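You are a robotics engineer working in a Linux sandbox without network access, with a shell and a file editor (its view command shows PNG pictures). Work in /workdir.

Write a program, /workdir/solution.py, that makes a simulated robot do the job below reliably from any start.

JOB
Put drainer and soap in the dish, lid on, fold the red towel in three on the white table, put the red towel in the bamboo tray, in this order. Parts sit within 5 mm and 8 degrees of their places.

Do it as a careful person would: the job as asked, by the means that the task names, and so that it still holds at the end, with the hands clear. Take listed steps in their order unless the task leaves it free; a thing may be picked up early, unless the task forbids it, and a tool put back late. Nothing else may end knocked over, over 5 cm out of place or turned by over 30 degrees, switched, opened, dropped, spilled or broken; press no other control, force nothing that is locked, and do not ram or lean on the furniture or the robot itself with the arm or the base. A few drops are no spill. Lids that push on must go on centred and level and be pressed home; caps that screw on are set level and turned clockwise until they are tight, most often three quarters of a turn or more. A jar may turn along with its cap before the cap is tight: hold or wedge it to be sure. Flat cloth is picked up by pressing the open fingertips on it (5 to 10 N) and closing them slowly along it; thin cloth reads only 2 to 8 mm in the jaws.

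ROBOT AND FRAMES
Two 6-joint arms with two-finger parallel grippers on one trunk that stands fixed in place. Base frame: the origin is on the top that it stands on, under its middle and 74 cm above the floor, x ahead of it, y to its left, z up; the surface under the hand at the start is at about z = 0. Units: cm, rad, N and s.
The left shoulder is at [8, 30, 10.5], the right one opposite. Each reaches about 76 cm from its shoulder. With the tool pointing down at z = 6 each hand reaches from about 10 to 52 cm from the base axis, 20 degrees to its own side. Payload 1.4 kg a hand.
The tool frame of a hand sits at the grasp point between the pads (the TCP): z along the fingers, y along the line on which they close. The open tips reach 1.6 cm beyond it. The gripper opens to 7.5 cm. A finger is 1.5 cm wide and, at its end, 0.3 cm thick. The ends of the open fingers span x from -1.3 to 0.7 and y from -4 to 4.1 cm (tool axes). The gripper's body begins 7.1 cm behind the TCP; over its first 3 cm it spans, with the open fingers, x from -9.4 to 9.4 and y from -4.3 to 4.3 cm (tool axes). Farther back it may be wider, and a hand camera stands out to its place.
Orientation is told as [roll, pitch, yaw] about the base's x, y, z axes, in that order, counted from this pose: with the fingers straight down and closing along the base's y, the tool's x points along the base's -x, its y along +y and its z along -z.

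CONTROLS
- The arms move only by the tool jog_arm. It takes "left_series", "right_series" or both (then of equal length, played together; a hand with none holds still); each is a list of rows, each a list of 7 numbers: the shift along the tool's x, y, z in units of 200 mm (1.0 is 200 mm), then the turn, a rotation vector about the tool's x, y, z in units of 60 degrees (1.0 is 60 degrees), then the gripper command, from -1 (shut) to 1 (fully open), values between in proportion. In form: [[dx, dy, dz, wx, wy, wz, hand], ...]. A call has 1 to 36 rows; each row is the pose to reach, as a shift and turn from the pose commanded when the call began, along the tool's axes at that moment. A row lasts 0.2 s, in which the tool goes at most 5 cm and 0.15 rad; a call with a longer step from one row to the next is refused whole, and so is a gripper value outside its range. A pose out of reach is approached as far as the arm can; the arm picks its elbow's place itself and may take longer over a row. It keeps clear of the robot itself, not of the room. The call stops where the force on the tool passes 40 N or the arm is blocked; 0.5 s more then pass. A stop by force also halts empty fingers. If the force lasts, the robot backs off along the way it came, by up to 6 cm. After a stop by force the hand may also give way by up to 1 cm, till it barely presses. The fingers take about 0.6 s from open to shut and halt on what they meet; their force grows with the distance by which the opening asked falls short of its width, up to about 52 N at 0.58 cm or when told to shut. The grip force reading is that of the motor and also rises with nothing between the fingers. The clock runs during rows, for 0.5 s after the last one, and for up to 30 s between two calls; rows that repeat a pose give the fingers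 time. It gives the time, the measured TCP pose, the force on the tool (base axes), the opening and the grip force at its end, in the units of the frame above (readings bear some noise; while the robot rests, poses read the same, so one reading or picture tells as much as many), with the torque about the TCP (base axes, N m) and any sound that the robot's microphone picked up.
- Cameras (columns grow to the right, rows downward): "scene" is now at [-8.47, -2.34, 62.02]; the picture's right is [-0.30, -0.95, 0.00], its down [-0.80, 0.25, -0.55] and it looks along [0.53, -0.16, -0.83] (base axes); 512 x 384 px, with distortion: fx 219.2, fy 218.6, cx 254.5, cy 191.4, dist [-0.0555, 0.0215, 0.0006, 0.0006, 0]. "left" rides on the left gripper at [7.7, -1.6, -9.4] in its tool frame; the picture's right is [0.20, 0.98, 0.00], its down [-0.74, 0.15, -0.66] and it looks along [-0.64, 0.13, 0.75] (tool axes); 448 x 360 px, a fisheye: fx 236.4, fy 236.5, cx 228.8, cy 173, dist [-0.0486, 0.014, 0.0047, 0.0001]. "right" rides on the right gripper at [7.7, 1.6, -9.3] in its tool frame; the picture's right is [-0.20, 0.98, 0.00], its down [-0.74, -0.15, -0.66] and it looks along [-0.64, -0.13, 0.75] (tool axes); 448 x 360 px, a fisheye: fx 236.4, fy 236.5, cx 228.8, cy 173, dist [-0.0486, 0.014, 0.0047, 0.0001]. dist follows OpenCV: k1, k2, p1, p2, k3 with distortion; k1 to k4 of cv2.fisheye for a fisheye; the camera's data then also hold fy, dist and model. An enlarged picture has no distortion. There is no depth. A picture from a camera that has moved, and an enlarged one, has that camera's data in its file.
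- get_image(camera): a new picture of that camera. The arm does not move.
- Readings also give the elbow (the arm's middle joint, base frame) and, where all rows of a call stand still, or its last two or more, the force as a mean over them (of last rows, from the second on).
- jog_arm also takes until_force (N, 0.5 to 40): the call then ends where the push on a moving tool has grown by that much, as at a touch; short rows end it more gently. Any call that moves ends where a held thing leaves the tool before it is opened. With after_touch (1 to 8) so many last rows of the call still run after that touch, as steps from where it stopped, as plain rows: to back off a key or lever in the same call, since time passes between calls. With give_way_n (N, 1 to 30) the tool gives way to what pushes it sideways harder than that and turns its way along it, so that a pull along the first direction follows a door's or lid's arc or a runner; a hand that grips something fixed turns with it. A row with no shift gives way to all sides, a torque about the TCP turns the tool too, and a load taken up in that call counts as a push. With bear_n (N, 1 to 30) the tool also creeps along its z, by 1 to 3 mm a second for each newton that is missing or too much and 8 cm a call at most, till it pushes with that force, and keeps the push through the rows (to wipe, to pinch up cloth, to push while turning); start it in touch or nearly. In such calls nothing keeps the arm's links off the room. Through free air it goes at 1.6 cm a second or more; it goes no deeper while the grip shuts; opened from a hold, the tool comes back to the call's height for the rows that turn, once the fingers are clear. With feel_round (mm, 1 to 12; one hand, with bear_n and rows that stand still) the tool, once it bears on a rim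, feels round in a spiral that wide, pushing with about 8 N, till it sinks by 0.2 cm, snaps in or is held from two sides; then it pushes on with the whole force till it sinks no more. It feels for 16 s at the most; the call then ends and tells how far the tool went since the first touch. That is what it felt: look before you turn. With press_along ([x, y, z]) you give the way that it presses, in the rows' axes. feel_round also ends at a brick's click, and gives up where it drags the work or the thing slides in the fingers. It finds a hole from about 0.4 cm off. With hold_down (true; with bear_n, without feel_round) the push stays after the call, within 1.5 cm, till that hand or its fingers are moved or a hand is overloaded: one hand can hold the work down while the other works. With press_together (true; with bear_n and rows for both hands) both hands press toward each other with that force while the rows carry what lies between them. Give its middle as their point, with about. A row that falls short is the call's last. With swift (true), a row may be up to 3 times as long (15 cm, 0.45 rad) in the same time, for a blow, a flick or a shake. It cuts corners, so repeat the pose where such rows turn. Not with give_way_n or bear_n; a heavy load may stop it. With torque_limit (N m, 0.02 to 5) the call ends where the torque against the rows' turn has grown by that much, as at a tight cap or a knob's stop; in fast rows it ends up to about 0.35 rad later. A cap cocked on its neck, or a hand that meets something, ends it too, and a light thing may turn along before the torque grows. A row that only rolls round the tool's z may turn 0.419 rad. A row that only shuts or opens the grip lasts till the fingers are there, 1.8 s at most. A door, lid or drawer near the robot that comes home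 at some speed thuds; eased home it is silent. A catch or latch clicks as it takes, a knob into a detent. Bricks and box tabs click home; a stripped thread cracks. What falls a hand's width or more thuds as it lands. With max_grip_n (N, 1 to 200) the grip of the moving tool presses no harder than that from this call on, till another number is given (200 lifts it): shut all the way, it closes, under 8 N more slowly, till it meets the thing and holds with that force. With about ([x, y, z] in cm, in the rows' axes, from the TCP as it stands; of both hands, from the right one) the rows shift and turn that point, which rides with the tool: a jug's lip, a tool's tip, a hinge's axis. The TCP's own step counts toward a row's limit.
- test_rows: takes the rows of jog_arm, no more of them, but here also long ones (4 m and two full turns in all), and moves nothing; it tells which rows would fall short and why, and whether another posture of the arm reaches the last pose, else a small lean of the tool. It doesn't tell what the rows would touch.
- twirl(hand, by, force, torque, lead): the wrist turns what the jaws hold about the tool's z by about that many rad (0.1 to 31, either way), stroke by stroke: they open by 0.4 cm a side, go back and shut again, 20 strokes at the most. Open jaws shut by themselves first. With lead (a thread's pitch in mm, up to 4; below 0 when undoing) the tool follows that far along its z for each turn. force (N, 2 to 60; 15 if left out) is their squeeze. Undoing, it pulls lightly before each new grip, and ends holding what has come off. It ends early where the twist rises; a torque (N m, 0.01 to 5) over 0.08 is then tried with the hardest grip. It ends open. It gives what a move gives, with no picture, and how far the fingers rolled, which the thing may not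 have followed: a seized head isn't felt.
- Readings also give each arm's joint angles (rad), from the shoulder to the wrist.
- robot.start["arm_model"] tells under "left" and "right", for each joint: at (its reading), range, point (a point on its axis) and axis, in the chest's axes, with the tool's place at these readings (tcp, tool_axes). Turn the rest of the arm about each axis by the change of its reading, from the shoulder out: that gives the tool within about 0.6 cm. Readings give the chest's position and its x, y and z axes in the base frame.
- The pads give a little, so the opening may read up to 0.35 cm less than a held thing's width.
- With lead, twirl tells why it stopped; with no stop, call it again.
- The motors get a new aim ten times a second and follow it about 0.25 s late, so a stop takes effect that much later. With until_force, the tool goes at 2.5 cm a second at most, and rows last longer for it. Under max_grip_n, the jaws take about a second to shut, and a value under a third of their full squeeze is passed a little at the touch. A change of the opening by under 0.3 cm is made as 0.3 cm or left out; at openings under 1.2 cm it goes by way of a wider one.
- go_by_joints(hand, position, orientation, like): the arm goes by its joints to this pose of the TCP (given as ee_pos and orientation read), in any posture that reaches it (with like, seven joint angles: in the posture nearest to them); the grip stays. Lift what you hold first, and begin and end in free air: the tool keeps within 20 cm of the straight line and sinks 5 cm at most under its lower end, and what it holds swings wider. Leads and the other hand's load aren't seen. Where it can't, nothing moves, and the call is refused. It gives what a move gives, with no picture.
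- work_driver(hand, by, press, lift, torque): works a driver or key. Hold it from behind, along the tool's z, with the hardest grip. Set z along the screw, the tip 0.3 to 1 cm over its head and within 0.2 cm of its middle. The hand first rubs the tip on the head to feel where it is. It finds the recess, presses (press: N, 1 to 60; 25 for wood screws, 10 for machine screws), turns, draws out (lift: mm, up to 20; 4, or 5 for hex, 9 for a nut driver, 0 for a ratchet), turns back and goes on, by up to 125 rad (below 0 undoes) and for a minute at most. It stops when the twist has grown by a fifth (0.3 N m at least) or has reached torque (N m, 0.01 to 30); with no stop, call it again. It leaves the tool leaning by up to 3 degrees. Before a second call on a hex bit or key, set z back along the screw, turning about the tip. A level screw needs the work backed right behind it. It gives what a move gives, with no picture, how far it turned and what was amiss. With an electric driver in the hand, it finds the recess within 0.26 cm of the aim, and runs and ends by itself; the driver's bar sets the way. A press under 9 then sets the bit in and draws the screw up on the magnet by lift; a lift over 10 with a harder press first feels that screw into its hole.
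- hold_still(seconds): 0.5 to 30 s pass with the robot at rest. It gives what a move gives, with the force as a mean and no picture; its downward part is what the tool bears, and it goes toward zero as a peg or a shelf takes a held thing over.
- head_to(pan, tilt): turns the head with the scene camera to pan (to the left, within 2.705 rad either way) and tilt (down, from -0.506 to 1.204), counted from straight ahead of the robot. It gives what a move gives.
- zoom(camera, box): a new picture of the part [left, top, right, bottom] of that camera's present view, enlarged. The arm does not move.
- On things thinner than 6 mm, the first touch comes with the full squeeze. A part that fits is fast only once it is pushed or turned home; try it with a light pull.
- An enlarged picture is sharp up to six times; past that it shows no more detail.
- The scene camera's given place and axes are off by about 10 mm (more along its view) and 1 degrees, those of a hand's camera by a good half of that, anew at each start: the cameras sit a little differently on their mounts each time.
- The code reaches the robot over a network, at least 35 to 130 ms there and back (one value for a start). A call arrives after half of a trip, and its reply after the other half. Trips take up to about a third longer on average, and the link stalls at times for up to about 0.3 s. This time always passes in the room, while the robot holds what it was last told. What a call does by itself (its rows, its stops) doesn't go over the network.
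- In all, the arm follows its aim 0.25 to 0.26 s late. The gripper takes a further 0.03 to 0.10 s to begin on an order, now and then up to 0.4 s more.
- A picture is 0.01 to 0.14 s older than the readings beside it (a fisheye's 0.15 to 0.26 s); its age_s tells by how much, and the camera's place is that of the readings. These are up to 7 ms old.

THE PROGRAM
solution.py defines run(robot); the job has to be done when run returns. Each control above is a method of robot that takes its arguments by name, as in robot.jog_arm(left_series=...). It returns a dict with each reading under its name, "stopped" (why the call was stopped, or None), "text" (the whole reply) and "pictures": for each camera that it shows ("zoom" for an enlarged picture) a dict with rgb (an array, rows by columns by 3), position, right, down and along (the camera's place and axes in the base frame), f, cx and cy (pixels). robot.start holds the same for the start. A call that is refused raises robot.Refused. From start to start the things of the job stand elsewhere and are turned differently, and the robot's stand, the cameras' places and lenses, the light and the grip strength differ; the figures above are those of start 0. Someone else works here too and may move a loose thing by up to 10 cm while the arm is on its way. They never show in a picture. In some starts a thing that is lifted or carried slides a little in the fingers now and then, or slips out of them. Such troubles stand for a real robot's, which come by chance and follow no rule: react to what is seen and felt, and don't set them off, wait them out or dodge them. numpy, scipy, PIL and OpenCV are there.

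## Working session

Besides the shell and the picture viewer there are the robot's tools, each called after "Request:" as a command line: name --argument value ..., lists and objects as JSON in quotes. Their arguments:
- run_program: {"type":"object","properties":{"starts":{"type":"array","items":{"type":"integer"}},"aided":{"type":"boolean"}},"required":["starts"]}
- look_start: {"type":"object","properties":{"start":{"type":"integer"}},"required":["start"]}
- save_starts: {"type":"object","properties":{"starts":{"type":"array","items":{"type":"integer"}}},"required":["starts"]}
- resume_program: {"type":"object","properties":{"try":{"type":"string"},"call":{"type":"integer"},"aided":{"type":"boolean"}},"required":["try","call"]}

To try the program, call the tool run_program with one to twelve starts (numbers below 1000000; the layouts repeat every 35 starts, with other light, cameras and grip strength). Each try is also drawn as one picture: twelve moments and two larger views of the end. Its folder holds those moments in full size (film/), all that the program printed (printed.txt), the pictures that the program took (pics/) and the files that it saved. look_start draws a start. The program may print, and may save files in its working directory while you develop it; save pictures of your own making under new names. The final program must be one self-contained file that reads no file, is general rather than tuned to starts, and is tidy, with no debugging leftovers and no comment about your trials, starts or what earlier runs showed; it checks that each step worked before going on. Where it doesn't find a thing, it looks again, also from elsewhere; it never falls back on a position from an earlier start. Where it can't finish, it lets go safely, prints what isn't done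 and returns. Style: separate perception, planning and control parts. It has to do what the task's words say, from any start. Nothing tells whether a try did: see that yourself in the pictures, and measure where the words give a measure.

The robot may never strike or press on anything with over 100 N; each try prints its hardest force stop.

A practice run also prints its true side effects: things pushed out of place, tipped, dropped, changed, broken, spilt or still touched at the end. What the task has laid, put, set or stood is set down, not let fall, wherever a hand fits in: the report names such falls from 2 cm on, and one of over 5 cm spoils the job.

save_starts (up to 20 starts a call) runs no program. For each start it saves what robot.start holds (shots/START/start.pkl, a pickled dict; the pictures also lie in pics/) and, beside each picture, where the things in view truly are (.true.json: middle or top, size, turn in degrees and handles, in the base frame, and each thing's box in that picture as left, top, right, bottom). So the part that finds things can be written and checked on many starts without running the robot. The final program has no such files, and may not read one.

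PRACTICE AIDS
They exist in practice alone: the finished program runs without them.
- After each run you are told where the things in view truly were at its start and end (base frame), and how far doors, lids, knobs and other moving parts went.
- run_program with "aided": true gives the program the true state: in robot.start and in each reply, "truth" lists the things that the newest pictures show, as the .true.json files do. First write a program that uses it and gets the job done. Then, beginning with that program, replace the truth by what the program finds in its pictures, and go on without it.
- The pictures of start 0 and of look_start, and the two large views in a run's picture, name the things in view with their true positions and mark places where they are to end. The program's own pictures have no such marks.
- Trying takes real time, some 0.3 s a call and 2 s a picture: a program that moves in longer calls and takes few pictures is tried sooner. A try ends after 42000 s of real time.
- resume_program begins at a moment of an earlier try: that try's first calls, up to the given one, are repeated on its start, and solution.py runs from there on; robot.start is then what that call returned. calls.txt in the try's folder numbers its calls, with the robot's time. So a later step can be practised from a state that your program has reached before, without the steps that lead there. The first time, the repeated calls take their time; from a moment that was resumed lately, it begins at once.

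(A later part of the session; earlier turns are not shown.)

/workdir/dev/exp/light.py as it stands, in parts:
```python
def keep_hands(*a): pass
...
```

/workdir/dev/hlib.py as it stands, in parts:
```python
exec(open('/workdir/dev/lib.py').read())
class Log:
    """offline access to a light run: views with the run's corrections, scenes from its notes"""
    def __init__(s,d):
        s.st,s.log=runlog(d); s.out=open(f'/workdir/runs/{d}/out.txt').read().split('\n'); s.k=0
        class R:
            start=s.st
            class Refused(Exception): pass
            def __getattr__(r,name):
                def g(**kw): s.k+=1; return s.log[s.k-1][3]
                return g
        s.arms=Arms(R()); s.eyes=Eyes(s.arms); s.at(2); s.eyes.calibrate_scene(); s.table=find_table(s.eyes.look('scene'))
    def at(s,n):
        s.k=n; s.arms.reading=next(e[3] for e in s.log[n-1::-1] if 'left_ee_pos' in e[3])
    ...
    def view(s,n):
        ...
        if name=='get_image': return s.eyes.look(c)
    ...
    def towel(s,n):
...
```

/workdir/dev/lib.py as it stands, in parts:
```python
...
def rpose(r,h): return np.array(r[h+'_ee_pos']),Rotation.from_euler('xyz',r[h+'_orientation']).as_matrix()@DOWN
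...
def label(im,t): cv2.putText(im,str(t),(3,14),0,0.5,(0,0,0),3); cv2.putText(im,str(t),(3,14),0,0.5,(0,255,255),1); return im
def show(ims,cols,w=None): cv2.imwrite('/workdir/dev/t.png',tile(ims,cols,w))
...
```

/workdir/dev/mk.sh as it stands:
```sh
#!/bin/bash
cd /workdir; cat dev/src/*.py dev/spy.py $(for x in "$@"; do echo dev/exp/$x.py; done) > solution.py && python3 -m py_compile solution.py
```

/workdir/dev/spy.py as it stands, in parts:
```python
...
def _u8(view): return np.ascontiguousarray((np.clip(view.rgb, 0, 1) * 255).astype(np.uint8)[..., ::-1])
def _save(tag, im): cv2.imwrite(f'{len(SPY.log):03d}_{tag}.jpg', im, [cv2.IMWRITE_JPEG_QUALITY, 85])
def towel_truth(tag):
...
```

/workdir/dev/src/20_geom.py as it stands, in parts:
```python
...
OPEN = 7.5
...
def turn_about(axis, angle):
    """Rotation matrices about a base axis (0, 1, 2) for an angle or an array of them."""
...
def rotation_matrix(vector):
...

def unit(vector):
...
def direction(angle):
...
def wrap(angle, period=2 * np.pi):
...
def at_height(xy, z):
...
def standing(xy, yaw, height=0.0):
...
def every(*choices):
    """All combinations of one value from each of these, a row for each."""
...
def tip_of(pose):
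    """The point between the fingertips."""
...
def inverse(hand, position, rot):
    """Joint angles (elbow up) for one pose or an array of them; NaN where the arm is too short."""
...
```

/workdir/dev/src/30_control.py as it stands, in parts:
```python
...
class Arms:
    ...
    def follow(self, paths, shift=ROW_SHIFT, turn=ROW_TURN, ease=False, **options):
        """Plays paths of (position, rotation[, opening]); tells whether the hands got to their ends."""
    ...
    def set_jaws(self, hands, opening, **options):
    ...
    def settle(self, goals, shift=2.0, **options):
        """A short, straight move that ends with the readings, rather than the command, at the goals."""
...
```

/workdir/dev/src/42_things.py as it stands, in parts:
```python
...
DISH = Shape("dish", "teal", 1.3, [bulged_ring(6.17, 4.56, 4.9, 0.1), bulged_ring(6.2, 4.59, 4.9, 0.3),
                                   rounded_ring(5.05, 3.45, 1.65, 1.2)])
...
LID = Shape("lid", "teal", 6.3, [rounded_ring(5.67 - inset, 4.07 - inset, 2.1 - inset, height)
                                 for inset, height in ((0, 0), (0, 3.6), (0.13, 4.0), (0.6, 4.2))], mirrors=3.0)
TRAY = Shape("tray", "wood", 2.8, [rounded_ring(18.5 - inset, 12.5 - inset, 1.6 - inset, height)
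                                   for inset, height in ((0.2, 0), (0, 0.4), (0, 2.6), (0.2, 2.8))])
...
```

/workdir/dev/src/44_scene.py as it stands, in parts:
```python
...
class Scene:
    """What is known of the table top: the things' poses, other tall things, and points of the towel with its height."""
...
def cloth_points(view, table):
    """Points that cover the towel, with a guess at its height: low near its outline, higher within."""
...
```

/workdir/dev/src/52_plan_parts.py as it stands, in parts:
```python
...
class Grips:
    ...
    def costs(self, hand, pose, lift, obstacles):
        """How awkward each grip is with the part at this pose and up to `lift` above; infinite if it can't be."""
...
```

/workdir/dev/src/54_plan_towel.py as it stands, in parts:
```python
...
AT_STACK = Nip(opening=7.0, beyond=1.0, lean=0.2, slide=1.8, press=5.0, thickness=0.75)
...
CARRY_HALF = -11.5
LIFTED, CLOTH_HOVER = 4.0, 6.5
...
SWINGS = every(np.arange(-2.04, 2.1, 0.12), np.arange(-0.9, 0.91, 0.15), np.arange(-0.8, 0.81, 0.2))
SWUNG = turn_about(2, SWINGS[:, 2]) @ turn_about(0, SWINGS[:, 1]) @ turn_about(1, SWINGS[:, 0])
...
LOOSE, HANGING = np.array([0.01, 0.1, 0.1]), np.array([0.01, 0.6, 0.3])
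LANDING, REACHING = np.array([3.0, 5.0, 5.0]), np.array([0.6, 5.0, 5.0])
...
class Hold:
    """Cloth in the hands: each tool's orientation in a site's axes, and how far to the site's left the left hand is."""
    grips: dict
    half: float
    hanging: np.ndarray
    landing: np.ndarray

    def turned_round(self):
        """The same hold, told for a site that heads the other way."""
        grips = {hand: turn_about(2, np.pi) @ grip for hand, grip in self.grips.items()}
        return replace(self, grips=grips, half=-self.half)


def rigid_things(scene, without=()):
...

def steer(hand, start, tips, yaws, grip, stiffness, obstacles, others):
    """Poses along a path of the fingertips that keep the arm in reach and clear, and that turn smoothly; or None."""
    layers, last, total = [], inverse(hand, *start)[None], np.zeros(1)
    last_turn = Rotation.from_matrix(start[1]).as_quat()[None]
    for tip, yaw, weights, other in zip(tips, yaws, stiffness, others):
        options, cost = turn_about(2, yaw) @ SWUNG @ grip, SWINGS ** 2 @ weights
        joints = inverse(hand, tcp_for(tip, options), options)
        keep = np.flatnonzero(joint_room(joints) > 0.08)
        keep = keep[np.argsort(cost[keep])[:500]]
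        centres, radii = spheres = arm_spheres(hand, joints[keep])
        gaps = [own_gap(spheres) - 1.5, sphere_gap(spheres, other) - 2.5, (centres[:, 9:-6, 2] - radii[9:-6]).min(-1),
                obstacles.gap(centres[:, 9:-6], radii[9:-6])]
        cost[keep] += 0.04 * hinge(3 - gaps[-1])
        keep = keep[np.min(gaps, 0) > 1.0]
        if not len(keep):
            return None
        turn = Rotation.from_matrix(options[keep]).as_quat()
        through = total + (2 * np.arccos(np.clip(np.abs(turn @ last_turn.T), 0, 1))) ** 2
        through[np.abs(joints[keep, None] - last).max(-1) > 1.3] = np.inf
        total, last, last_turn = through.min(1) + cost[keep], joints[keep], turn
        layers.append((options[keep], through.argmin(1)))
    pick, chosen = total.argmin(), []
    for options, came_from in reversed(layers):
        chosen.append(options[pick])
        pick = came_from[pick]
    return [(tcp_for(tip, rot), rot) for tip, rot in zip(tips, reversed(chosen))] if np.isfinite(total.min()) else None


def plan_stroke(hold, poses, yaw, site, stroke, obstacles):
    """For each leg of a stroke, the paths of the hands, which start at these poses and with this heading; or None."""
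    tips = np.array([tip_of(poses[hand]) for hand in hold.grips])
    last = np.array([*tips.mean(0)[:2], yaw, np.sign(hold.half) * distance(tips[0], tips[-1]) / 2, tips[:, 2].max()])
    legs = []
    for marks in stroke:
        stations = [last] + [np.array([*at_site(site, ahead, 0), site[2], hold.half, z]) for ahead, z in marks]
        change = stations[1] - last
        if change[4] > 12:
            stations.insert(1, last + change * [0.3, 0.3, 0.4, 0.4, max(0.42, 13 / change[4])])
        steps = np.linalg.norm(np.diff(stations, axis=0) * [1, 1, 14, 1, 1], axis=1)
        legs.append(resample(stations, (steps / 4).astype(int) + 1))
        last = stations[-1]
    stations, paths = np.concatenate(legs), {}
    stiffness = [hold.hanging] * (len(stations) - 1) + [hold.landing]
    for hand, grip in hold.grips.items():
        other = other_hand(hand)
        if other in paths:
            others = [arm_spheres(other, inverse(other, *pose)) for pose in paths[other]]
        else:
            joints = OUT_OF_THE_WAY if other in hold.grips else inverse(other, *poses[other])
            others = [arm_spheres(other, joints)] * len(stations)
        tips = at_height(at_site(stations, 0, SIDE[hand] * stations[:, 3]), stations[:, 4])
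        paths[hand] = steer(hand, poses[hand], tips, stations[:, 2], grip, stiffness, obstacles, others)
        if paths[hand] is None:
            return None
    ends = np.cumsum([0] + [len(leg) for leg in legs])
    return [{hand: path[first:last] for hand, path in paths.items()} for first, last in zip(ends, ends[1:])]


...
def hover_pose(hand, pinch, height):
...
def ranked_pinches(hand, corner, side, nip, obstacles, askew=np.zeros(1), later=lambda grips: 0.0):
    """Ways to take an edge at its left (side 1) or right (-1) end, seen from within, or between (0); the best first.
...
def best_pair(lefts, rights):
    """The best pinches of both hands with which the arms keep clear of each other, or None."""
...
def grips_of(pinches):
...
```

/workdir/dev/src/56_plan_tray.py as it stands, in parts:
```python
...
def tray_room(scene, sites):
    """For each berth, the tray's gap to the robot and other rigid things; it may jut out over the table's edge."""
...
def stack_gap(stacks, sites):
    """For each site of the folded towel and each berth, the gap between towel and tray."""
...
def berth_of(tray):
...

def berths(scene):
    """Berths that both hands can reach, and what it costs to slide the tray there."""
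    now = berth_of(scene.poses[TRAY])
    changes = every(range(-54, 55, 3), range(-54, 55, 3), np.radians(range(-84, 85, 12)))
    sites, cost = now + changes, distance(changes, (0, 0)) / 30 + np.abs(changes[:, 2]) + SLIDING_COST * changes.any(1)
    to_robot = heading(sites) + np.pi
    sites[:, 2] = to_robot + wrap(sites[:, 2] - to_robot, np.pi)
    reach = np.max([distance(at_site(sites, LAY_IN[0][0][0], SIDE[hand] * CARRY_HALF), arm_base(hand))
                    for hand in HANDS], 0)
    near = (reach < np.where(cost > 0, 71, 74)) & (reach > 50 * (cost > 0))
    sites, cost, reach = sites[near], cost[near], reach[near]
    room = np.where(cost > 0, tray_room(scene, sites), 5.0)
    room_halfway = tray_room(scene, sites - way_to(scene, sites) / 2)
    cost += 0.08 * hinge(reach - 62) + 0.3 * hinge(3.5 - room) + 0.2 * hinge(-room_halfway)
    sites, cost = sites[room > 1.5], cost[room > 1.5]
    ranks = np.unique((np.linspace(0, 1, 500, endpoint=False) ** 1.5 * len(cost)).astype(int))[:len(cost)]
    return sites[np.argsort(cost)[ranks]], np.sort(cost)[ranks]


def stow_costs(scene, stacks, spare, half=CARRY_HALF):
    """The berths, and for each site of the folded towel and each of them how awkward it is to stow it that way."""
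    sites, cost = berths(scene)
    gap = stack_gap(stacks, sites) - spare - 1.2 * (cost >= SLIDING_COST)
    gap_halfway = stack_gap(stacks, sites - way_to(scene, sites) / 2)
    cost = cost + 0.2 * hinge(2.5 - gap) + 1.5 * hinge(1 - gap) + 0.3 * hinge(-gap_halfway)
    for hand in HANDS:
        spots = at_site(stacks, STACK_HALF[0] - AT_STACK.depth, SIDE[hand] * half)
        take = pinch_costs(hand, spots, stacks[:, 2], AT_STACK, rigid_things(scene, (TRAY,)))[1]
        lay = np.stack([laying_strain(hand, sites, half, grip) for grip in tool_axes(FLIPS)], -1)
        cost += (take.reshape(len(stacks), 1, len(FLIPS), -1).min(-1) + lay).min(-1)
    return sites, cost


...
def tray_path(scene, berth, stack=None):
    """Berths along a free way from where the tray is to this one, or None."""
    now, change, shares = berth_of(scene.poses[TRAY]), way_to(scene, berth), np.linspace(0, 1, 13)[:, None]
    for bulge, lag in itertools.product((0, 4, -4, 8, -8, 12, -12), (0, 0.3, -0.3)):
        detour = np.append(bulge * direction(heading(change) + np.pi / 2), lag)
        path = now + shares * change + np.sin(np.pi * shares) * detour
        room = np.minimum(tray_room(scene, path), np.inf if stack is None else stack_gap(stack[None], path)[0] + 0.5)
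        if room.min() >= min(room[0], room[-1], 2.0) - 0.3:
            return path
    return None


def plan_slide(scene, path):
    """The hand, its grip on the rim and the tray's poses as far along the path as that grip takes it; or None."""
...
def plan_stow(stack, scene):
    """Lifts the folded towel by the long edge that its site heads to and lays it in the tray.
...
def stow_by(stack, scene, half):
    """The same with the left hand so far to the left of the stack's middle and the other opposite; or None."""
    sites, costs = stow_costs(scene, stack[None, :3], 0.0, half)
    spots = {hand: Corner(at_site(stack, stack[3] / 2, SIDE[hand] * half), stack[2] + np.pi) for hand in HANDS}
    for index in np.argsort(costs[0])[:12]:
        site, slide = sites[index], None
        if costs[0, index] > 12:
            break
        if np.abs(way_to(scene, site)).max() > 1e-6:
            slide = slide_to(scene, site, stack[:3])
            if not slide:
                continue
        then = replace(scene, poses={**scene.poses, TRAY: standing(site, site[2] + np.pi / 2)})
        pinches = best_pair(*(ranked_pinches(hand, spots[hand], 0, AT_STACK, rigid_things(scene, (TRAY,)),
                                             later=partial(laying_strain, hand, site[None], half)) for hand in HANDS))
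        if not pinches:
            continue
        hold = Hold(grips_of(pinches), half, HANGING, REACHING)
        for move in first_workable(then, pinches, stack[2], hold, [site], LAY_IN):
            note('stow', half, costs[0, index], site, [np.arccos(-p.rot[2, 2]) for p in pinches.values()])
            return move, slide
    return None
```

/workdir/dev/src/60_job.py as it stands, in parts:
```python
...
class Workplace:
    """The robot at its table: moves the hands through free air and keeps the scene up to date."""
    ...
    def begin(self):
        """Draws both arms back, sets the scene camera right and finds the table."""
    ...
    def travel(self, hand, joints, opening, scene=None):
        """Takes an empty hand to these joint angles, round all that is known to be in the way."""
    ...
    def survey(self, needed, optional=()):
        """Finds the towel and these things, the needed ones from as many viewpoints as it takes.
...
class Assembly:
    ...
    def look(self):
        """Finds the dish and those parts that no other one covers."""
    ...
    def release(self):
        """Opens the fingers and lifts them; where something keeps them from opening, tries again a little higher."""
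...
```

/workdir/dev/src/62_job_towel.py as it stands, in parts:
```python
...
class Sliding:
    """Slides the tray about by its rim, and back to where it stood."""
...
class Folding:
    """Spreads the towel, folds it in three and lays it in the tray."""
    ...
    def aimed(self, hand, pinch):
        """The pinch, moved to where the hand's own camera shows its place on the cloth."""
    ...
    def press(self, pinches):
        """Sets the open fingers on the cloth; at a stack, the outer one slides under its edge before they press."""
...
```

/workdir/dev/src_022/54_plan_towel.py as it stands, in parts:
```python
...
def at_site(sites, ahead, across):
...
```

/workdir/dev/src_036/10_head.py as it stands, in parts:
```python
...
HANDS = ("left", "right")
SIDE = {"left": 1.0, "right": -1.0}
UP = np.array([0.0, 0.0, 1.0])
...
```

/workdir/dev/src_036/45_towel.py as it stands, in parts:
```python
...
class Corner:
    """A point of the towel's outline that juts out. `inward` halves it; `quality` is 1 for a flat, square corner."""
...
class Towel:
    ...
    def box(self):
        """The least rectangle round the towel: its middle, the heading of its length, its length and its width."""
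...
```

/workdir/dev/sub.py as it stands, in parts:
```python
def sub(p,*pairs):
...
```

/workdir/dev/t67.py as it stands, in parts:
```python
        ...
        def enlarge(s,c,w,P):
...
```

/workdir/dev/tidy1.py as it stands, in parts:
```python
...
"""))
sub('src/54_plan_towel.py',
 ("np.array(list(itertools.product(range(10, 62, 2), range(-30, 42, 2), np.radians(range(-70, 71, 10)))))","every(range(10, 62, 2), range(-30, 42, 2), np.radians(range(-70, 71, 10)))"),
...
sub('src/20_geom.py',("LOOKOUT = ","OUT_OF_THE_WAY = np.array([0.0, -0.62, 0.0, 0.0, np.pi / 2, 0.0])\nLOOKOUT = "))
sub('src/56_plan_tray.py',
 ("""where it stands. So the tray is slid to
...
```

```bash
cd /workdir/dev && cat > t69.py <<'E'
exec(open('/workdir/dev/lib.py').read())
st,log=pickle.load(open('/workdir/runs/%s/log.pkl'%sys.argv[1],'rb'))
step=int(sys.argv[2])
for n in map(int,sys.argv[3:]):
    _,name,kw,r=log[n-1]; r0=log[n-2][3]
    P={}
    for h in HANDS:
        p,R=rpose(r0,h); P[h]=[(p+R@np.array(x[:3])*20,R@rotation_matrix(np.array(x[3:6])*np.pi/3)) for x in kw[h+'_series']]
    for k in list(range(0,len(P['left']),step)):
        a,b=(tip_of(P[h][k]) for h in HANDS); u=unit(a-b)
        print(n,k,a.round(0),b.round(0),'%.1f'%np.linalg.norm(a-b),'edge in tool L',u@P['left'][k][1],'R',u@P['right'][k][1],'down L',-UP@P['left'][k][1],'R',-UP@P['right'][k][1])
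    a,b=(tip_of(rpose(r,h)) for h in HANDS); print('  end',a,b,np.linalg.norm(a-b).round(1),r['left_wrist_force'],r['right_wrist_force'],r['stopped'])
E
python3 t69.py 037_start567 4 186 187 188 189
```

```text
186 0 [32. 15.  4.] [35. -8.  3.] 22.9 edge in tool L [1.   0.03 0.01] R [0.98 0.05 0.22] down L [-0.01 -0.21  0.98] R [-0.2  -0.19  0.96]
186 4 [33. 16.  6.] [34. -6.  6.] 22.9 edge in tool L [ 1.    0.04 -0.01] R [0.94 0.2  0.28] down L [-0.   -0.24  0.97] R [-0.19 -0.41  0.89]
186 8 [35. 21. 11.] [34. -2. 11.] 23.1 edge in tool L [ 1.    0.03 -0.01] R [0.92 0.15 0.37] down L [-0.   -0.25  0.97] R [-0.14 -0.78  0.61]
186 12 [38. 25. 16.] [34.  2. 16.] 22.9 edge in tool L [1.   0.02 0.01] R [0.91 0.08 0.41] down L [-0.01 -0.23  0.97] R [-0.06 -0.96  0.29]
186 16 [42. 33. 17.] [34. 12. 17.] 23.0 edge in tool L [1.   0.07 0.02] R [0.87 0.14 0.48] down L [-0.01 -0.23  0.97] R [ 0.2  -0.98 -0.08]
186 20 [44. 38. 18.] [34. 17. 19.] 23.3 edge in tool L [0.97 0.17 0.18] R [0.6  0.21 0.77] down L [-0.1  -0.23  0.97] R [ 0.59 -0.79 -0.19]
186 24 [45. 40. 18.] [34. 19. 19.] 23.3 edge in tool L [0.95 0.19 0.25] R [0.42 0.12 0.9 ] down L [-0.16 -0.23  0.96] R [ 0.87 -0.4  -0.3 ]
186 28 [46. 41. 18.] [34. 21. 19.] 23.2 edge in tool L [0.93 0.27 0.24] R [ 0.37 -0.06  0.93] down L [-0.16 -0.23  0.96] R [ 0.93  0.11 -0.34]
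186 32 [46. 42. 19.] [34. 22. 18.] 23.1 edge in tool L [0.91 0.35 0.21] R [ 0.4  -0.25  0.88] down L [-0.16 -0.23  0.96] R [ 0.78  0.59 -0.21]
  end [46.84 42.88 18.81] [34.92 24.52 19.05] 21.9 [-7.2, -3.1, -4.6] [-5.9, -5.1, 3.8] None
187 0 [47. 44. 19.] [35. 26. 19.] 21.9 edge in tool L [0.86 0.46 0.22] R [ 0.71 -0.13  0.69] down L [-0.12 -0.21  0.97] R [ 0.43  0.86 -0.26]
187 4 [49. 47. 19.] [35. 30. 19.] 22.0 edge in tool L [0.82 0.46 0.35] R [ 0.88 -0.11  0.46] down L [-0.26 -0.2   0.94] R [ 0.24  0.95 -0.2 ]
  end [49.03 47.5  19.27] [35.44 30.27 19.59] 21.9 [-3.8, -2.2, -0.8] [-4.9, -5.2, 0.7] None
188 0 [49. 47. 19.] [35. 30. 19.] 22.0 edge in tool L [0.82 0.47 0.34] R [ 0.88 -0.1   0.46] down L [-0.26 -0.21  0.94] R [ 0.22  0.96 -0.18]
188 4 [49. 47. 14.] [35. 30. 16.] 21.9 edge in tool L [0.82 0.52 0.24] R [ 0.91 -0.08  0.41] down L [-0.12 -0.16  0.98] R [ 0.17  0.98 -0.03]
188 8 [45. 50.  9.] [31. 34.  9.] 21.8 edge in tool L [0.79 0.58 0.19] R [ 0.9  -0.24  0.36] down L [-0.27  0.03  0.96] R [0.12 0.95 0.29]
188 12 [41. 53.  4.] [27. 37.  5.] 21.6 edge in tool L [0.81 0.58 0.11] R [ 0.84 -0.3   0.44] down L [-0.33  0.34  0.88] R [0.08 0.87 0.49]
188 16 [41. 53.  3.] [26. 37.  4.] 21.4 edge in tool L [0.82 0.54 0.16] R [ 0.85 -0.27  0.45] down L [-0.4   0.44  0.81] R [0.08 0.87 0.48]
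  end [41.3  54.06  3.97] [27.39 37.39  5.26] 21.7 [1.6, -1.1, 4.0] [0.3, -0.7, 1.0] None
189 0 [41. 54.  4.] [27. 38.  5.] 21.5 edge in tool L [0.81 0.55 0.21] R [ 0.83 -0.22  0.51] down L [-0.41  0.41  0.82] R [0.03 0.89 0.46]
189 4 [39. 54.  4.] [27. 39.  5.] 19.3 edge in tool L [0.82 0.51 0.24] R [ 0.8  -0.23  0.55] down L [-0.41  0.41  0.82] R [0.03 0.89 0.46]
189 8 [40. 52. 10.] [29. 34. 10.] 21.4 edge in tool L [0.88 0.43 0.2 ] R [ 0.76 -0.33  0.56] down L [-0.41  0.41  0.82] R [0.03 0.89 0.46]
  end [40.27 52.19  9.1 ] [27.73 34.13  7.56] 22.0 [-5.6, 0.0, -3.0] [4.1, 7.9, -0.7] None
```

```bash
cd /workdir/dev && cat > t70.py <<'E'
exec(open('/workdir/dev/lib.py').read())
import re
cases=[]
for d in sorted(glob.glob('/workdir/runs/'+sys.argv[1]+'_start*')):
    out=open(d+'/out.txt').read().split('\n')
    ks=[i for i,l in enumerate(out) if ' stow ' in l]
    if not ks: continue
    k=ks[-1]; rest=out[k:]
    lifted=[l for l in rest if ' lifted ' in l]
    if not lifted: continue
    n=int(lifted[-1].split()[0]); st,log=pickle.load(open(d+'/log.pkl','rb'))
    P={h:[] for h in HANDS}
    while log[n][3]['left_width']<3:
        if log[n][1]=='jog_arm':
          for h in HANDS:
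            p,R=rpose(log[n-1][3],h); P[h]+=[(p+R@np.array(x[:3])*20,R@rotation_matrix(np.array(x[3:6])*np.pi/3)) for x in log[n][2][h+'_series']]
        n+=1
    u=unit([tip_of(a)-tip_of(b) for a,b in zip(*P.values())]); s=''
    for h in HANDS:
        e=np.array([v@p[1] for v,p in zip(u,P[h])]); tw=np.arccos(np.clip(e@e[0],-1,1)); dn=np.array([-UP@p[1] for p in P[h]]); sw=np.arctan2(dn[:,1],dn[:,2])
        s+=' %s tw %.2f sw %.1f %.1f'%(h[0],tw.max(),sw.min(),sw.max())
    print(d[-10]+d[-3:],out[k].split()[-3],out[k].split()[-2],s)
E
python3 t70.py '03[4567]' | sort -k2 -n | awk 'NR%4==1 || NR>24'; cat exp/e15.py | cut -c1-200
```

```text
7549 0.35 [35.7,26.77,3.4]  l tw 0.07 sw -0.3 -0.1 r tw 0.06 sw 0.2 1.0
6550 0.45 [33.15,30.6,3.4]  l tw 0.06 sw -0.3 -0.1 r tw 0.06 sw 0.2 1.1
7560 0.57 [32.11,30.91,3.3]  l tw 0.05 sw -0.3 -0.1 r tw 0.06 sw 0.2 1.0
6552 0.64 [32.14,32.84,3.48]  l tw 0.06 sw -0.2 -0.1 r tw 0.05 sw 0.2 1.1
6557 0.94 [34.38,33.99,3.6]  l tw 0.06 sw -0.3 -0.1 r tw 0.08 sw 0.2 1.3
7551 1.24 [52.32,4.59,2.62]  l tw 0.11 sw 0.2 0.9 r tw 0.17 sw 0.1 0.5
6556 1.38 [59.39,16.78,2.84]  l tw 0.07 sw 0.2 1.0 r tw 0.05 sw 0.2 1.3
4529 1.40 [30.23,37.26,3.62]  l tw 0.06 sw -0.2 -0.1 r tw 0.07 sw 0.2 1.3
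5538 1.44 [29.02,39.0,3.51]  l tw 0.16 sw 0.1 0.4 r tw 0.21 sw 0.2 1.4
7564 1.47 [30.3,37.23,3.41]  l tw 0.10 sw -0.4 0.1 r tw 0.15 sw 0.2 1.3
7558 1.52 [30.57,38.62,3.52]  l tw 0.06 sw -0.2 -0.1 r tw 0.07 sw 0.2 1.3
4531 1.54 [31.24,38.74,3.54]  l tw 0.07 sw -0.4 0.0 r tw 0.07 sw 0.2 1.5
4532 1.56 [33.32,37.96,3.53]  l tw 0.06 sw -0.4 -0.1 r tw 0.07 sw 0.2 1.4
6553 1.64 [32.32,39.1,3.56]  l tw 0.13 sw -0.2 -0.1 r tw 0.18 sw 0.2 1.3
5539 1.79 [60.35,18.31,3.23]  l tw 0.11 sw 0.1 0.7 r tw 0.15 sw 0.2 1.3
5537 1.84 [31.03,38.82,3.45]  l tw 0.06 sw 0.1 0.3 r tw 0.06 sw 0.2 1.3
4527 1.98 [28.26,41.06,3.49]  l tw 0.10 sw 0.1 0.3 r tw 0.16 sw 0.2 1.4
7540 2.07 [55.63,21.81,2.94]  l tw 0.09 sw 0.1 0.9 r tw 0.08 sw 0.2 1.2
5540 2.15 [57.93,18.78,2.73]  l tw 0.10 sw 0.2 1.0 r tw 0.19 sw 0.2 1.2
7563 2.21 [25.64,41.51,3.33]  l tw 0.08 sw 0.1 0.4 r tw 0.54 sw 0.2 1.3
4528 2.27 [30.58,40.65,3.31]  l tw 0.09 sw 0.1 0.3 r tw 0.36 sw 0.2 1.3
7566 2.31 [28.57,42.05,3.31]  l tw 0.07 sw 0.1 0.5 r tw 0.35 sw 0.2 1.4
6554 2.88 [28.44,42.52,3.21]  l tw 0.22 sw 0.2 0.5 r tw 0.31 sw 0.2 1.3
5543 3.00 [27.96,42.4,3.19]  l tw 0.07 sw 0.1 0.3 r tw 0.38 sw 0.2 1.2
7567 4.27 [36.64,43.67,2.45]  l tw 0.64 sw -0.3 0.5 r tw 0.99 sw -3.1 2.8
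4536 4.57 [38.2,39.08,3.17]  l tw 0.17 sw -0.4 0.0 r tw 0.24 sw 0.2 1.3
HALF = 11.5
def plan_two(stack, goal, scene, way, nip, stroke):
    ends = {hand: Corner(at_site(stack, way * stack[3] / 2, SIDE[hand] * HALF), stack[2] + np.pi * (way > 0)) for hand in HANDS}
    pinches = best_pair(*(ranked_pinches(hand, ends[hand], 0, nip, rigid_things(scene)) for hand in HANDS))
    if pinches is None: return None
    grips = {hand: turn_about(2, np.pi * (way < 0)) @ grip for hand, grip in grips_of(pinches).items()}
    return first_workable(scene, pinches, stack[2], Hold(grips, HALF, HANGING, LANDING), [goal], stroke)
@guarded
def run(robot):
    global AT_STACK
    F, stack = resumed(robot); towel = F.look()
    for way, goal, nip in [(-1, (38, 1, -0.1), Nip(opening=7.0, beyond=1.0, lean=0.2, slide=1.5, press=5.0, thickness=0.6)),
                      (1, (38, 2, 0.1), Nip(opening=7.0, beyond=1.0, lean=0.13, press=8.0, thickness=0.6)),
                      (-1, (39, 1, 0.0), Nip(opening=7.0, beyond=0.7, lean=0.15, press=8.0, thickness=0.6))]:
        AT_STACK = nip; goal = np.array(goal, float)
        stroke = [[(way * a, z) for a, z in leg] for leg in [[(-9, 18)], [(-7, 13), (-2, 8.5), (3, 5), (4.5, 3.4)]]]
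        middle, along, length, width = towel.box(); stack = np.array([*middle, wrap(along + np.pi / 2, np.pi), width - 1])
        move = plan_two(stack, goal, F.scene, way, nip, stroke)
        if move is None: note('no plan', way); continue
        F.take(move); F.stroke(move.site, stroke); F.release(0.5 * way, 6.0)
        towel = F.look(); measure(F, 'two', goal)
```

```bash
cd /workdir/dev && cat > t71.py <<'E'
exec(open('/workdir/dev/hlib.py').read())
L=Log('037_start567'); sc=Scene(L.table); sc.poses={TRAY:standing((39.46,40.45),4.54-np.pi/2),LID:standing((39.5,-22.2),np.radians(24)),DISH:standing((39.5,-22.2),np.radians(24))}
t=L.towel(158); m,a,_,w=t.box(); stack=np.array([*m,a+np.pi/2,w-.5]); print(stack); sc.cloth=cloth_points(L.view(157),L.table)
S,C=stow_costs(sc,stack[None,:3],0.0); c0=berths(sc)[1]
for i in np.argsort(C[0])[:14]:
    p=tray_path(sc,S[i],stack[:3]); print(S[i],C[0,i].round(2),c0[i].round(2),'gap',stack_gap(stack[None,:3],S[i:i+1]),'room',tray_room(sc,S[i:i+1]),p is not None,p is not None and len((plan_slide(sc,p) or [[]])[-1]))
E
python3 t71.py
```

```text
[38.85  4.01  3.31 16.41]
[33.46 43.45  3.07] 7.48 3.84 gap [[3.37]] room [5.46] False False
[30.46 43.45  3.07] 7.59 3.82 gap [[3.92]] room [4.74] False False
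[36.46 43.45  2.45] 7.75 3.59 gap [[2.34]] room [1.7] True 13
[27.46 43.45  3.07] 8.45 4.34 gap [[4.49]] room [1.74] False False
[33.46 43.45  2.66] 8.66 3.85 gap [[2.]] room [1.76] True 13
[36.46 43.45  2.86] 8.9 3.8 gap [[1.89]] room [3.18] True 13
[30.46 40.45  3.07] 8.93 3.59 gap [[1.17]] room [4.74] True 13
[27.46 40.45  3.07] 9.23 4.11 gap [[1.49]] room [1.74] False False
[30.46 37.45  3.28] 9.46 3.39 gap [[0.05]] room [5.43] True 13
[39.46 40.45  3.07] 9.92 3.66 gap [[0.72]] room [8.15] True 13
[33.46 40.45  3.07] 10.09 3.61 gap [[0.55]] room [7.74] True 13
[39.46 43.45  2.66] 10.62 3.94 gap [[1.32]] room [1.8] True 13
[36.46 37.45  3.28] 10.92 3.47 gap [[-0.8]] room [9.42] True 13
[39.46 40.45  2.45] 11.05 2.81 gap [[-0.19]] room [4.54] True 13
```

```bash
cd /workdir/dev && python3 - <<'E'
from sub import sub
sub('src/56_plan_tray.py',('''def berths(scene):
    """Berths that both hands can reach, and what it costs to slide the tray there."""''','''def berths(scene, most):
    """At most so many berths that both hands can reach, and what it costs to slide the tray there."""'''),
('np.linspace(0, 1, 500, endpoint','np.linspace(0, 1, most, endpoint'),
('sites, cost = berths(scene)','sites, cost = berths(scene, 500 if len(stacks) > 2 else 4000)'),
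('''    for bulge, lag in itertools.product((0, 4, -4, 8, -8, 12, -12), (0, 0.3, -0.3)):
''','''    for wanted, bulge, lag in itertools.product((2.0, 1.0), (0, 2, -2, 4, -4, 8, -8, 12, -12), (0, 0.3, -0.3)):
'''),('room[-1], 2.0) - 0.3','room[-1], wanted) - 0.3'),
('Hold(grips_of(pinches), half, HANGING, REACHING)','Hold(grips_of(pinches), half, HANGING, REACHING, most_twist=0.65)'),
('np.argsort(costs[0])[:12]','np.argsort(costs[0])[:20]'))
sub('src/54_plan_towel.py',('''    """Cloth in the hands: each tool's orientation in a site's axes, and how far to the site's left the left hand is."""
''','''    """Cloth in the hands: each tool's orientation in a site's axes, and how far to the site's left the left hand is.

    The rest tells how freely the tools may swing on the way and at its end, and how far they may twist the held edge.
    """
'''),('''    landing: np.ndarray
''','''    landing: np.ndarray
    most_twist: float = np.inf
'''),
('''def steer(hand, start, tips, yaws, grip, stiffness, obstacles, others):''','''def steer(hand, start, tips, yaws, hold, obstacles, others):'''),
('''    for tip, yaw, weights, other in zip(tips, yaws, stiffness, others):
        options, cost = turn_about(2, yaw) @ SWUNG @ grip, SWINGS ** 2 @ weights
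''','''    stiffness, allowed = [hold.hanging] * (len(tips) - 1) + [hold.landing], np.hypot(*SWINGS[:, 1:].T) < hold.most_twist
    for tip, yaw, weights, other in zip(tips, yaws, stiffness, others):
        options, cost = turn_about(2, yaw) @ SWUNG[allowed] @ hold.grips[hand], SWINGS[allowed] ** 2 @ weights
'''),('''    stiffness = [hold.hanging] * (len(stations) - 1) + [hold.landing]
    for hand, grip in hold.grips.items():
''','''    for hand in hold.grips:
'''),('stations[:, 2], grip, stiffness, obstacles, others)','stations[:, 2], hold, obstacles, others)'))
E
sed -i 's/berths(sc)/berths(sc,4000)/; s/\[:14\]/[:5]/' t71.py; cat >> t71.py <<'E'
import time
def note(*a): print(*a)
t0=time.time(); plan_stow(stack,sc); print(len(S),time.time()-t0)
E
python3 t71.py
cat > exp/e16.py <<'E'
def keep_scene(*a): pass
def keep_fit(*a): pass
def resumed(robot):
    P = Workplace(robot); P.begin(); P.survey((TRAY, LID)); F = Folding(P, Sliding(P)); F.folded = np.pi
    return F
def head_shot(F, stack, tag):
    if not hasattr(F, 'whole'): F.whole = F.eyes.look('scene')
    _save(tag, _u8(F.eyes.enlarge('scene', F.whole, at_height(at_site(stack, *every((-10, 14), (-19, 19)).T), 0.0)))); towel_truth(tag)
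@guarded
def run(robot):
    F = resumed(robot); towel = F.look()
    for shifts in [(0, 0), (0, 1.2), (0, 0), (1.2, 0), (0, 0), (0.6, 0.6)]:
        middle, along, _, width = towel.box()
        stack = np.array([*middle, F.folded + wrap(along + np.pi / 2 - F.folded, np.pi), width - 0.5])
        spots = {hand: Corner(at_site(stack, stack[3] / 2, SIDE[hand] * CARRY_HALF), stack[2] + np.pi) for hand in HANDS}
        site = berth_of(F.scene.poses[TRAY]); site[2] = np.pi + wrap(site[2], np.pi)
        pinches = best_pair(*(ranked_pinches(hand, spots[hand], 0, AT_STACK, rigid_things(F.scene, (TRAY,)), later=partial(laying_strain, hand, site[None], CARRY_HALF)) for hand in HANDS))
        for hand, pinch in pinches.items(): F.place.travel(hand, inverse(hand, *hover_pose(hand, pinch, CLOTH_HOVER)), OPEN)
        F.arms.settle({hand: (*hover_pose(hand, pinch, 3.0), pinch.nip.opening) for hand, pinch in pinches.items()})
        pinches = {hand: F.aimed(hand, pinch) for hand, pinch in pinches.items()}
        pinches = {hand: replace(p, spot=p.spot - s * direction(p.outward)) for (hand, p), s in zip(pinches.items(), shifts)}
        note('PINCH', shifts, {h: (p.corner.tip, p.spot, p.outward) for h, p in pinches.items()})
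        F.press(pinches); keep_hands(F.eyes, pinches, 'pressed')
        F.arms.set_jaws(pinches, 0.0); keep_hands(F.eyes, pinches, 'shut')
        F.arms.follow({hand: [hover_pose(hand, pinch, h) for h in (1.0, LIFTED)] for hand, pinch in pinches.items()}, shift=2.5)
        note('lifted', {hand: F.arms.width(hand) for hand in pinches}); keep_hands(F.eyes, pinches, 'lifted')
        inner = {h: replace(p, spot=p.spot - 2.5 * direction(p.outward)) for h, p in pinches.items()}
        F.arms.settle({hand: hover_pose(hand, pinch, 7.0) for hand, pinch in inner.items()})
        note('higher', {hand: F.arms.width(hand) for hand in pinches}); keep_hands(F.eyes, pinches, 'higher'); head_shot(F, stack, 'head')
        back = {h: replace(p, spot=p.spot + 1.0 * direction(p.outward)) for h, p in pinches.items()}
        F.arms.settle({hand: hover_pose(hand, pinch, 2.0) for hand, pinch in back.items()})
        F.hold, F.yaw = Hold(grips_of(pinches), CARRY_HALF, HANGING, REACHING), stack[2]; F.release(0.5, 6.0)
        towel = F.look()
E
bash mk.sh e16
```

```text
[38.85  4.01  3.31 16.41]
[27.46 40.45  3.49] 5.76 3.98 gap [[2.76]] room [2.13] True 13
[27.46 40.45  3.28] 6.02 3.69 gap [[3.51]] room [3.09] True 13
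[30.46 40.45  3.28] 6.11 3.58 gap [[3.02]] room [5.96] True 13
[33.46 40.45  3.28] 6.17 3.6 gap [[2.6]] room [6.59] True 13
[27.46 43.45  3.28] 6.55 3.87 gap [[6.48]] room [3.24] True 13
stow -11.5 5.760334582897909 [27.46 40.45  3.49] [np.float64(0.2), np.float64(0.3588726546765409)]
755 2.0319912433624268
```

Request:
resume_program --try "037_start560" --call 174 --aided true

```text
start 560: the program ran to its end; ended at 222 s after 0 calls; force stops 0; side effects: none; picture: runs/038_start560/film.png
truly, at the start (base frame, cm): teal soap dish middle [36.2, -34.8, 0.7], turned 57.0 degrees; slatted soap drainer middle [46.4, -19.6, 0.7], turned 160.0 degrees; purple soap bar middle [35.4, -11.2, 1.0], turned -110.0 degrees; teal china lid middle [18.6, -16.9, 3.2], turned -149.0 degrees; red towel middle [43.0, 4.0, 1.8], its own corners [[56.0, 10.4, 0.3], [40.1, 10.7, 0.3], [22.4, 2.6, 0.5], [48.8, -9.4, 0.3]], 33% lying open; white table top [31.8, 7.7, 0.0], turned 76.0 degrees; bamboo tray inside top [47.2, 46.7, 0.6], turned 97.0 degrees; bamboo tray middle [47.2, 46.7, 1.4], turned 97.0 degrees
truly, at the end (base frame, cm): teal soap dish middle [36.2, -34.8, 0.7], turned 57.0 degrees; slatted soap drainer middle [36.0, -34.8, 1.3], turned -122.0 degrees; purple soap bar middle [36.0, -34.8, 2.9], turned -123.0 degrees; teal china lid middle [36.1, -34.5, 3.7], turned -123.0 degrees; red towel middle [38.8, -7.9, 1.0], its own corners [[45.6, -22.8, 0.3], [46.4, 5.8, 1.5], [33.0, 8.1, 0.3], [29.2, -21.5, 0.3]], 34% lying open; white table top [31.8, 7.7, 0.0], turned 76.0 degrees; bamboo tray inside top [32.1, 30.9, 0.6], turned 9.0 degrees; bamboo tray middle [32.1, 30.9, 1.4], turned 9.0 degrees
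```

```bash
cd /workdir/dev && cat ../runs/038_start560/out.txt | tail; grep -A12 "def resumed" exp/c5.py | cut -c1-200
```

```text
    self.develop(camera, picture)
    ~~~~~~~~~~~~^^^^^^^^^^^^^^^^^
  File "solution.py", line 722, in develop
    return self.corrected(camera, view)
           ~~~~~~~~~~~~~~^^^^^^^^^^^^^^
  File "solution.py", line 725, in corrected
    view = view.moved(self.correction[camera])
                      ~~~~~~~~~~~~~~~^^^^^^^^
KeyError: 'zoom'

def resumed(robot):
    place = Workplace(robot); place.begin(); place.survey((TRAY, LID))
    F = Folding(place); towel = F.look(); middle, along, length, _ = towel.box()
    return F, np.array([*middle, wrap(along + np.pi / 2, np.pi), length])
def watch(F, eye, target):
    along = unit(np.array(target, float) - eye); cam = unit([-0.64, -0.13, 0.75])
    rot = tool_axes(heading(along) , 0.65)
    F.place.play({'right': np.linspace(F.arms.joints('right'), inverse('right', np.array(eye, float) - rot @ [7.7, 1.6, -9.3], rot), 30)}, OPEN)
def peek(F, target, tag, size=20):
    whole = getattr(F, 'whole', None) or F.eyes.look('right'); F.whole = whole
    _save(tag, _u8(F.eyes.enlarge('right', whole, np.array(target) + size * np.array([whole.axes[:, 0], -whole.axes[:, 0]])))[::-1, ::-1])
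```

```bash
cd /workdir/dev && sed -i "s/    P = Workplace(robot); P.begin()/    robot.start['pictures'] = {}; P = Workplace(robot); P.begin()/" exp/e16.py && bash mk.sh e16
```

```text
(no output)
```

Request:
resume_program --try "037_start560" --call 174 --aided true

```text
start 560: the program ran to its end; ended at 442 s after 215 calls; force stops 3, the hardest at 41 N; side effects: none; picture: runs/039_start560/film.png
truly, at the start (base frame, cm): teal soap dish middle [36.2, -34.8, 0.7], turned 57.0 degrees; slatted soap drainer middle [46.4, -19.6, 0.7], turned 160.0 degrees; purple soap bar middle [35.4, -11.2, 1.0], turned -110.0 degrees; teal china lid middle [18.6, -16.9, 3.2], turned -149.0 degrees; red towel middle [43.0, 4.0, 1.8], its own corners [[56.0, 10.4, 0.3], [40.1, 10.7, 0.3], [22.4, 2.6, 0.5], [48.8, -9.4, 0.3]], 33% lying open; white table top [31.8, 7.7, 0.0], turned 76.0 degrees; bamboo tray inside top [47.2, 46.7, 0.6], turned 97.0 degrees; bamboo tray middle [47.2, 46.7, 1.4], turned 97.0 degrees
truly, at the end (base frame, cm): teal soap dish middle [36.2, -34.8, 0.7], turned 57.0 degrees; teal china lid middle [36.1, -34.5, 3.7], turned -123.0 degrees; red towel middle [18.1, -6.6, 1.1], its own corners [[20.3, -22.5, 1.5], [28.3, 5.7, 1.4], [14.9, 6.9, 0.3], [6.1, -18.2, 0.4]], 33% lying open; white table top [31.8, 7.7, 0.0], turned 76.0 degrees; bamboo tray inside top [36.7, 30.5, 0.6], turned 11.0 degrees; bamboo tray middle [36.7, 30.5, 1.4], turned 11.0 degrees
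```

```bash
cd /workdir/dev && d=$(ls -d ../runs/*_start560 | tail -1); grep "PINCH\|lifted\|higher\| T \|CRASH\|FAILED\|Error" $d/out.txt | cut -c1-150; python3 - $d <<'E'
exec(open('/workdir/dev/lib.py').read())
fs=[f for f in sorted(glob.glob(sys.argv[1]+'/*.jpg')) if any(k in f for k in ('lifted','higher','head'))]
show([label(cv2.imread(f),os.path.basename(f)[:-4]) for f in fs],5,290)
E
```

```text
24 242s/32 T look [[45.6,-22.8,0.3],[46.4,5.8,1.5],[33.0,8.1,0.3],[29.2,-21.5,0.3]] 0.34 3.90
29 251s/43 PINCH [0,0] {left:[[31.53,4.73],[34.01,4.41],9.30],right:[[29.46,-18.2],[31.94,-18.52],9.30]}
38 260s/92 lifted {left:0.72,right:0.83}
41 262s/104 higher {left:0.72,right:0.83}
45 262s/112 T head [[42.0,-22.9,0.3],[43.1,6.0,1.5],[29.1,5.7,0.3],[31.4,-20.1,7.4]] 0.27 10.70
56 274s/145 T look [[41.3,-22.9,0.3],[43.1,5.9,1.5],[29.2,6.4,0.3],[25.7,-20.8,0.3]] 0.33 3.30
61 283s/159 PINCH [0,1.20] {left:[[29.36,4.87],[31.84,4.52],9.28],right:[[25.55,-17.82],[29.21,-18.34],9.28]}
70 292s/205 lifted {left:0.68,right:1.08}
73 293s/215 higher {left:0.68,right:1.08}
76 293s/220 T head [[38.0,-22.7,0.3],[38.9,6.3,1.6],[25.2,4.2,0.3],[28.8,-20.1,6.2]] 0.25 11.10
87 305s/250 T look [[37.5,-22.6,1.4],[39.1,6.3,1.7],[25.2,5.8,0.3],[22.3,-20.8,0.4]] 0.33 3.10
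92 314s/260 PINCH [0,0] {left:[[25.56,5.38],[28.03,5.01],9.28],right:[[21.94,-17.33],[24.41,-17.7],9.28]}
101 323s/308 lifted {left:0.76,right:0.79}
104 324s/317 higher {left:0.76,right:0.79}
107 324s/321 T head [[34.2,-22.6,0.6],[36.2,6.5,1.5],[22.4,6.1,0.3],[23.1,-18.2,6.5]] 0.28 11.10
118 336s/347 T look [[33.3,-22.6,1.7],[36.3,6.3,1.6],[22.6,6.5,0.3],[18.6,-20.4,0.4]] 0.33 3.30
123 345s/357 PINCH [1.20,0] {left:[[22.78,5.58],[26.44,5.05],9.28],right:[[19.49,-17.19],[21.97,-17.54],9.28]}
132 358s/434 lifted {left:0.79,right:1.19}
135 359s/443 higher {left:0.79,right:1.19}
138 359s/448 T head [[29.6,-22.2,0.3],[33.8,6.6,1.7],[19.8,5.2,0.3],[21.2,-20.7,6.2]] 0.25 11.30
153 373s/488 T look [[29.2,-22.5,1.1],[33.7,6.4,1.6],[20.0,6.9,0.3],[14.4,-20.1,0.4]] 0.33 3.20
158 383s/498 PINCH [0,0] {left:[[20.31,6.33],[22.75,5.77],9.20],right:[[15.4,-16.14],[17.84,-16.7],9.20]}
167 392s/541 lifted {left:0.43,right:1.01}
170 394s/551 higher {left:0.43,right:1.01}
173 394s/555 T head [[24.0,-23.0,0.3],[32.7,4.6,1.5],[18.8,5.6,0.3],[14.4,-19.2,7.2]] 0.26 10.70
184 406s/583 T look [[24.1,-23.2,1.2],[32.7,4.4,1.4],[19.0,6.3,0.3],[9.4,-19.0,0.4]] 0.34 3.50
189 417s/594 PINCH [0.60,0.60] {left:[[20.15,5.98],[23.04,4.87],9.06],right:[[11.44,-15.31],[14.33,-16.43],9.06]}
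198 426s/649 lifted {left:4.36,right:0.90}
201 428s/666 higher {left:0.00,right:0.90}
204 428s/670 T head [[21.2,-23.0,0.3],[31.2,4.1,1.4],[17.8,5.2,0.3],[11.6,-18.3,6.3]] 0.27 10.40
215 441s/712 T look [[20.3,-22.5,1.5],[28.3,5.7,1.4],[14.9,6.9,0.3],[6.1,-18.2,0.4]] 0.33 4.00
```

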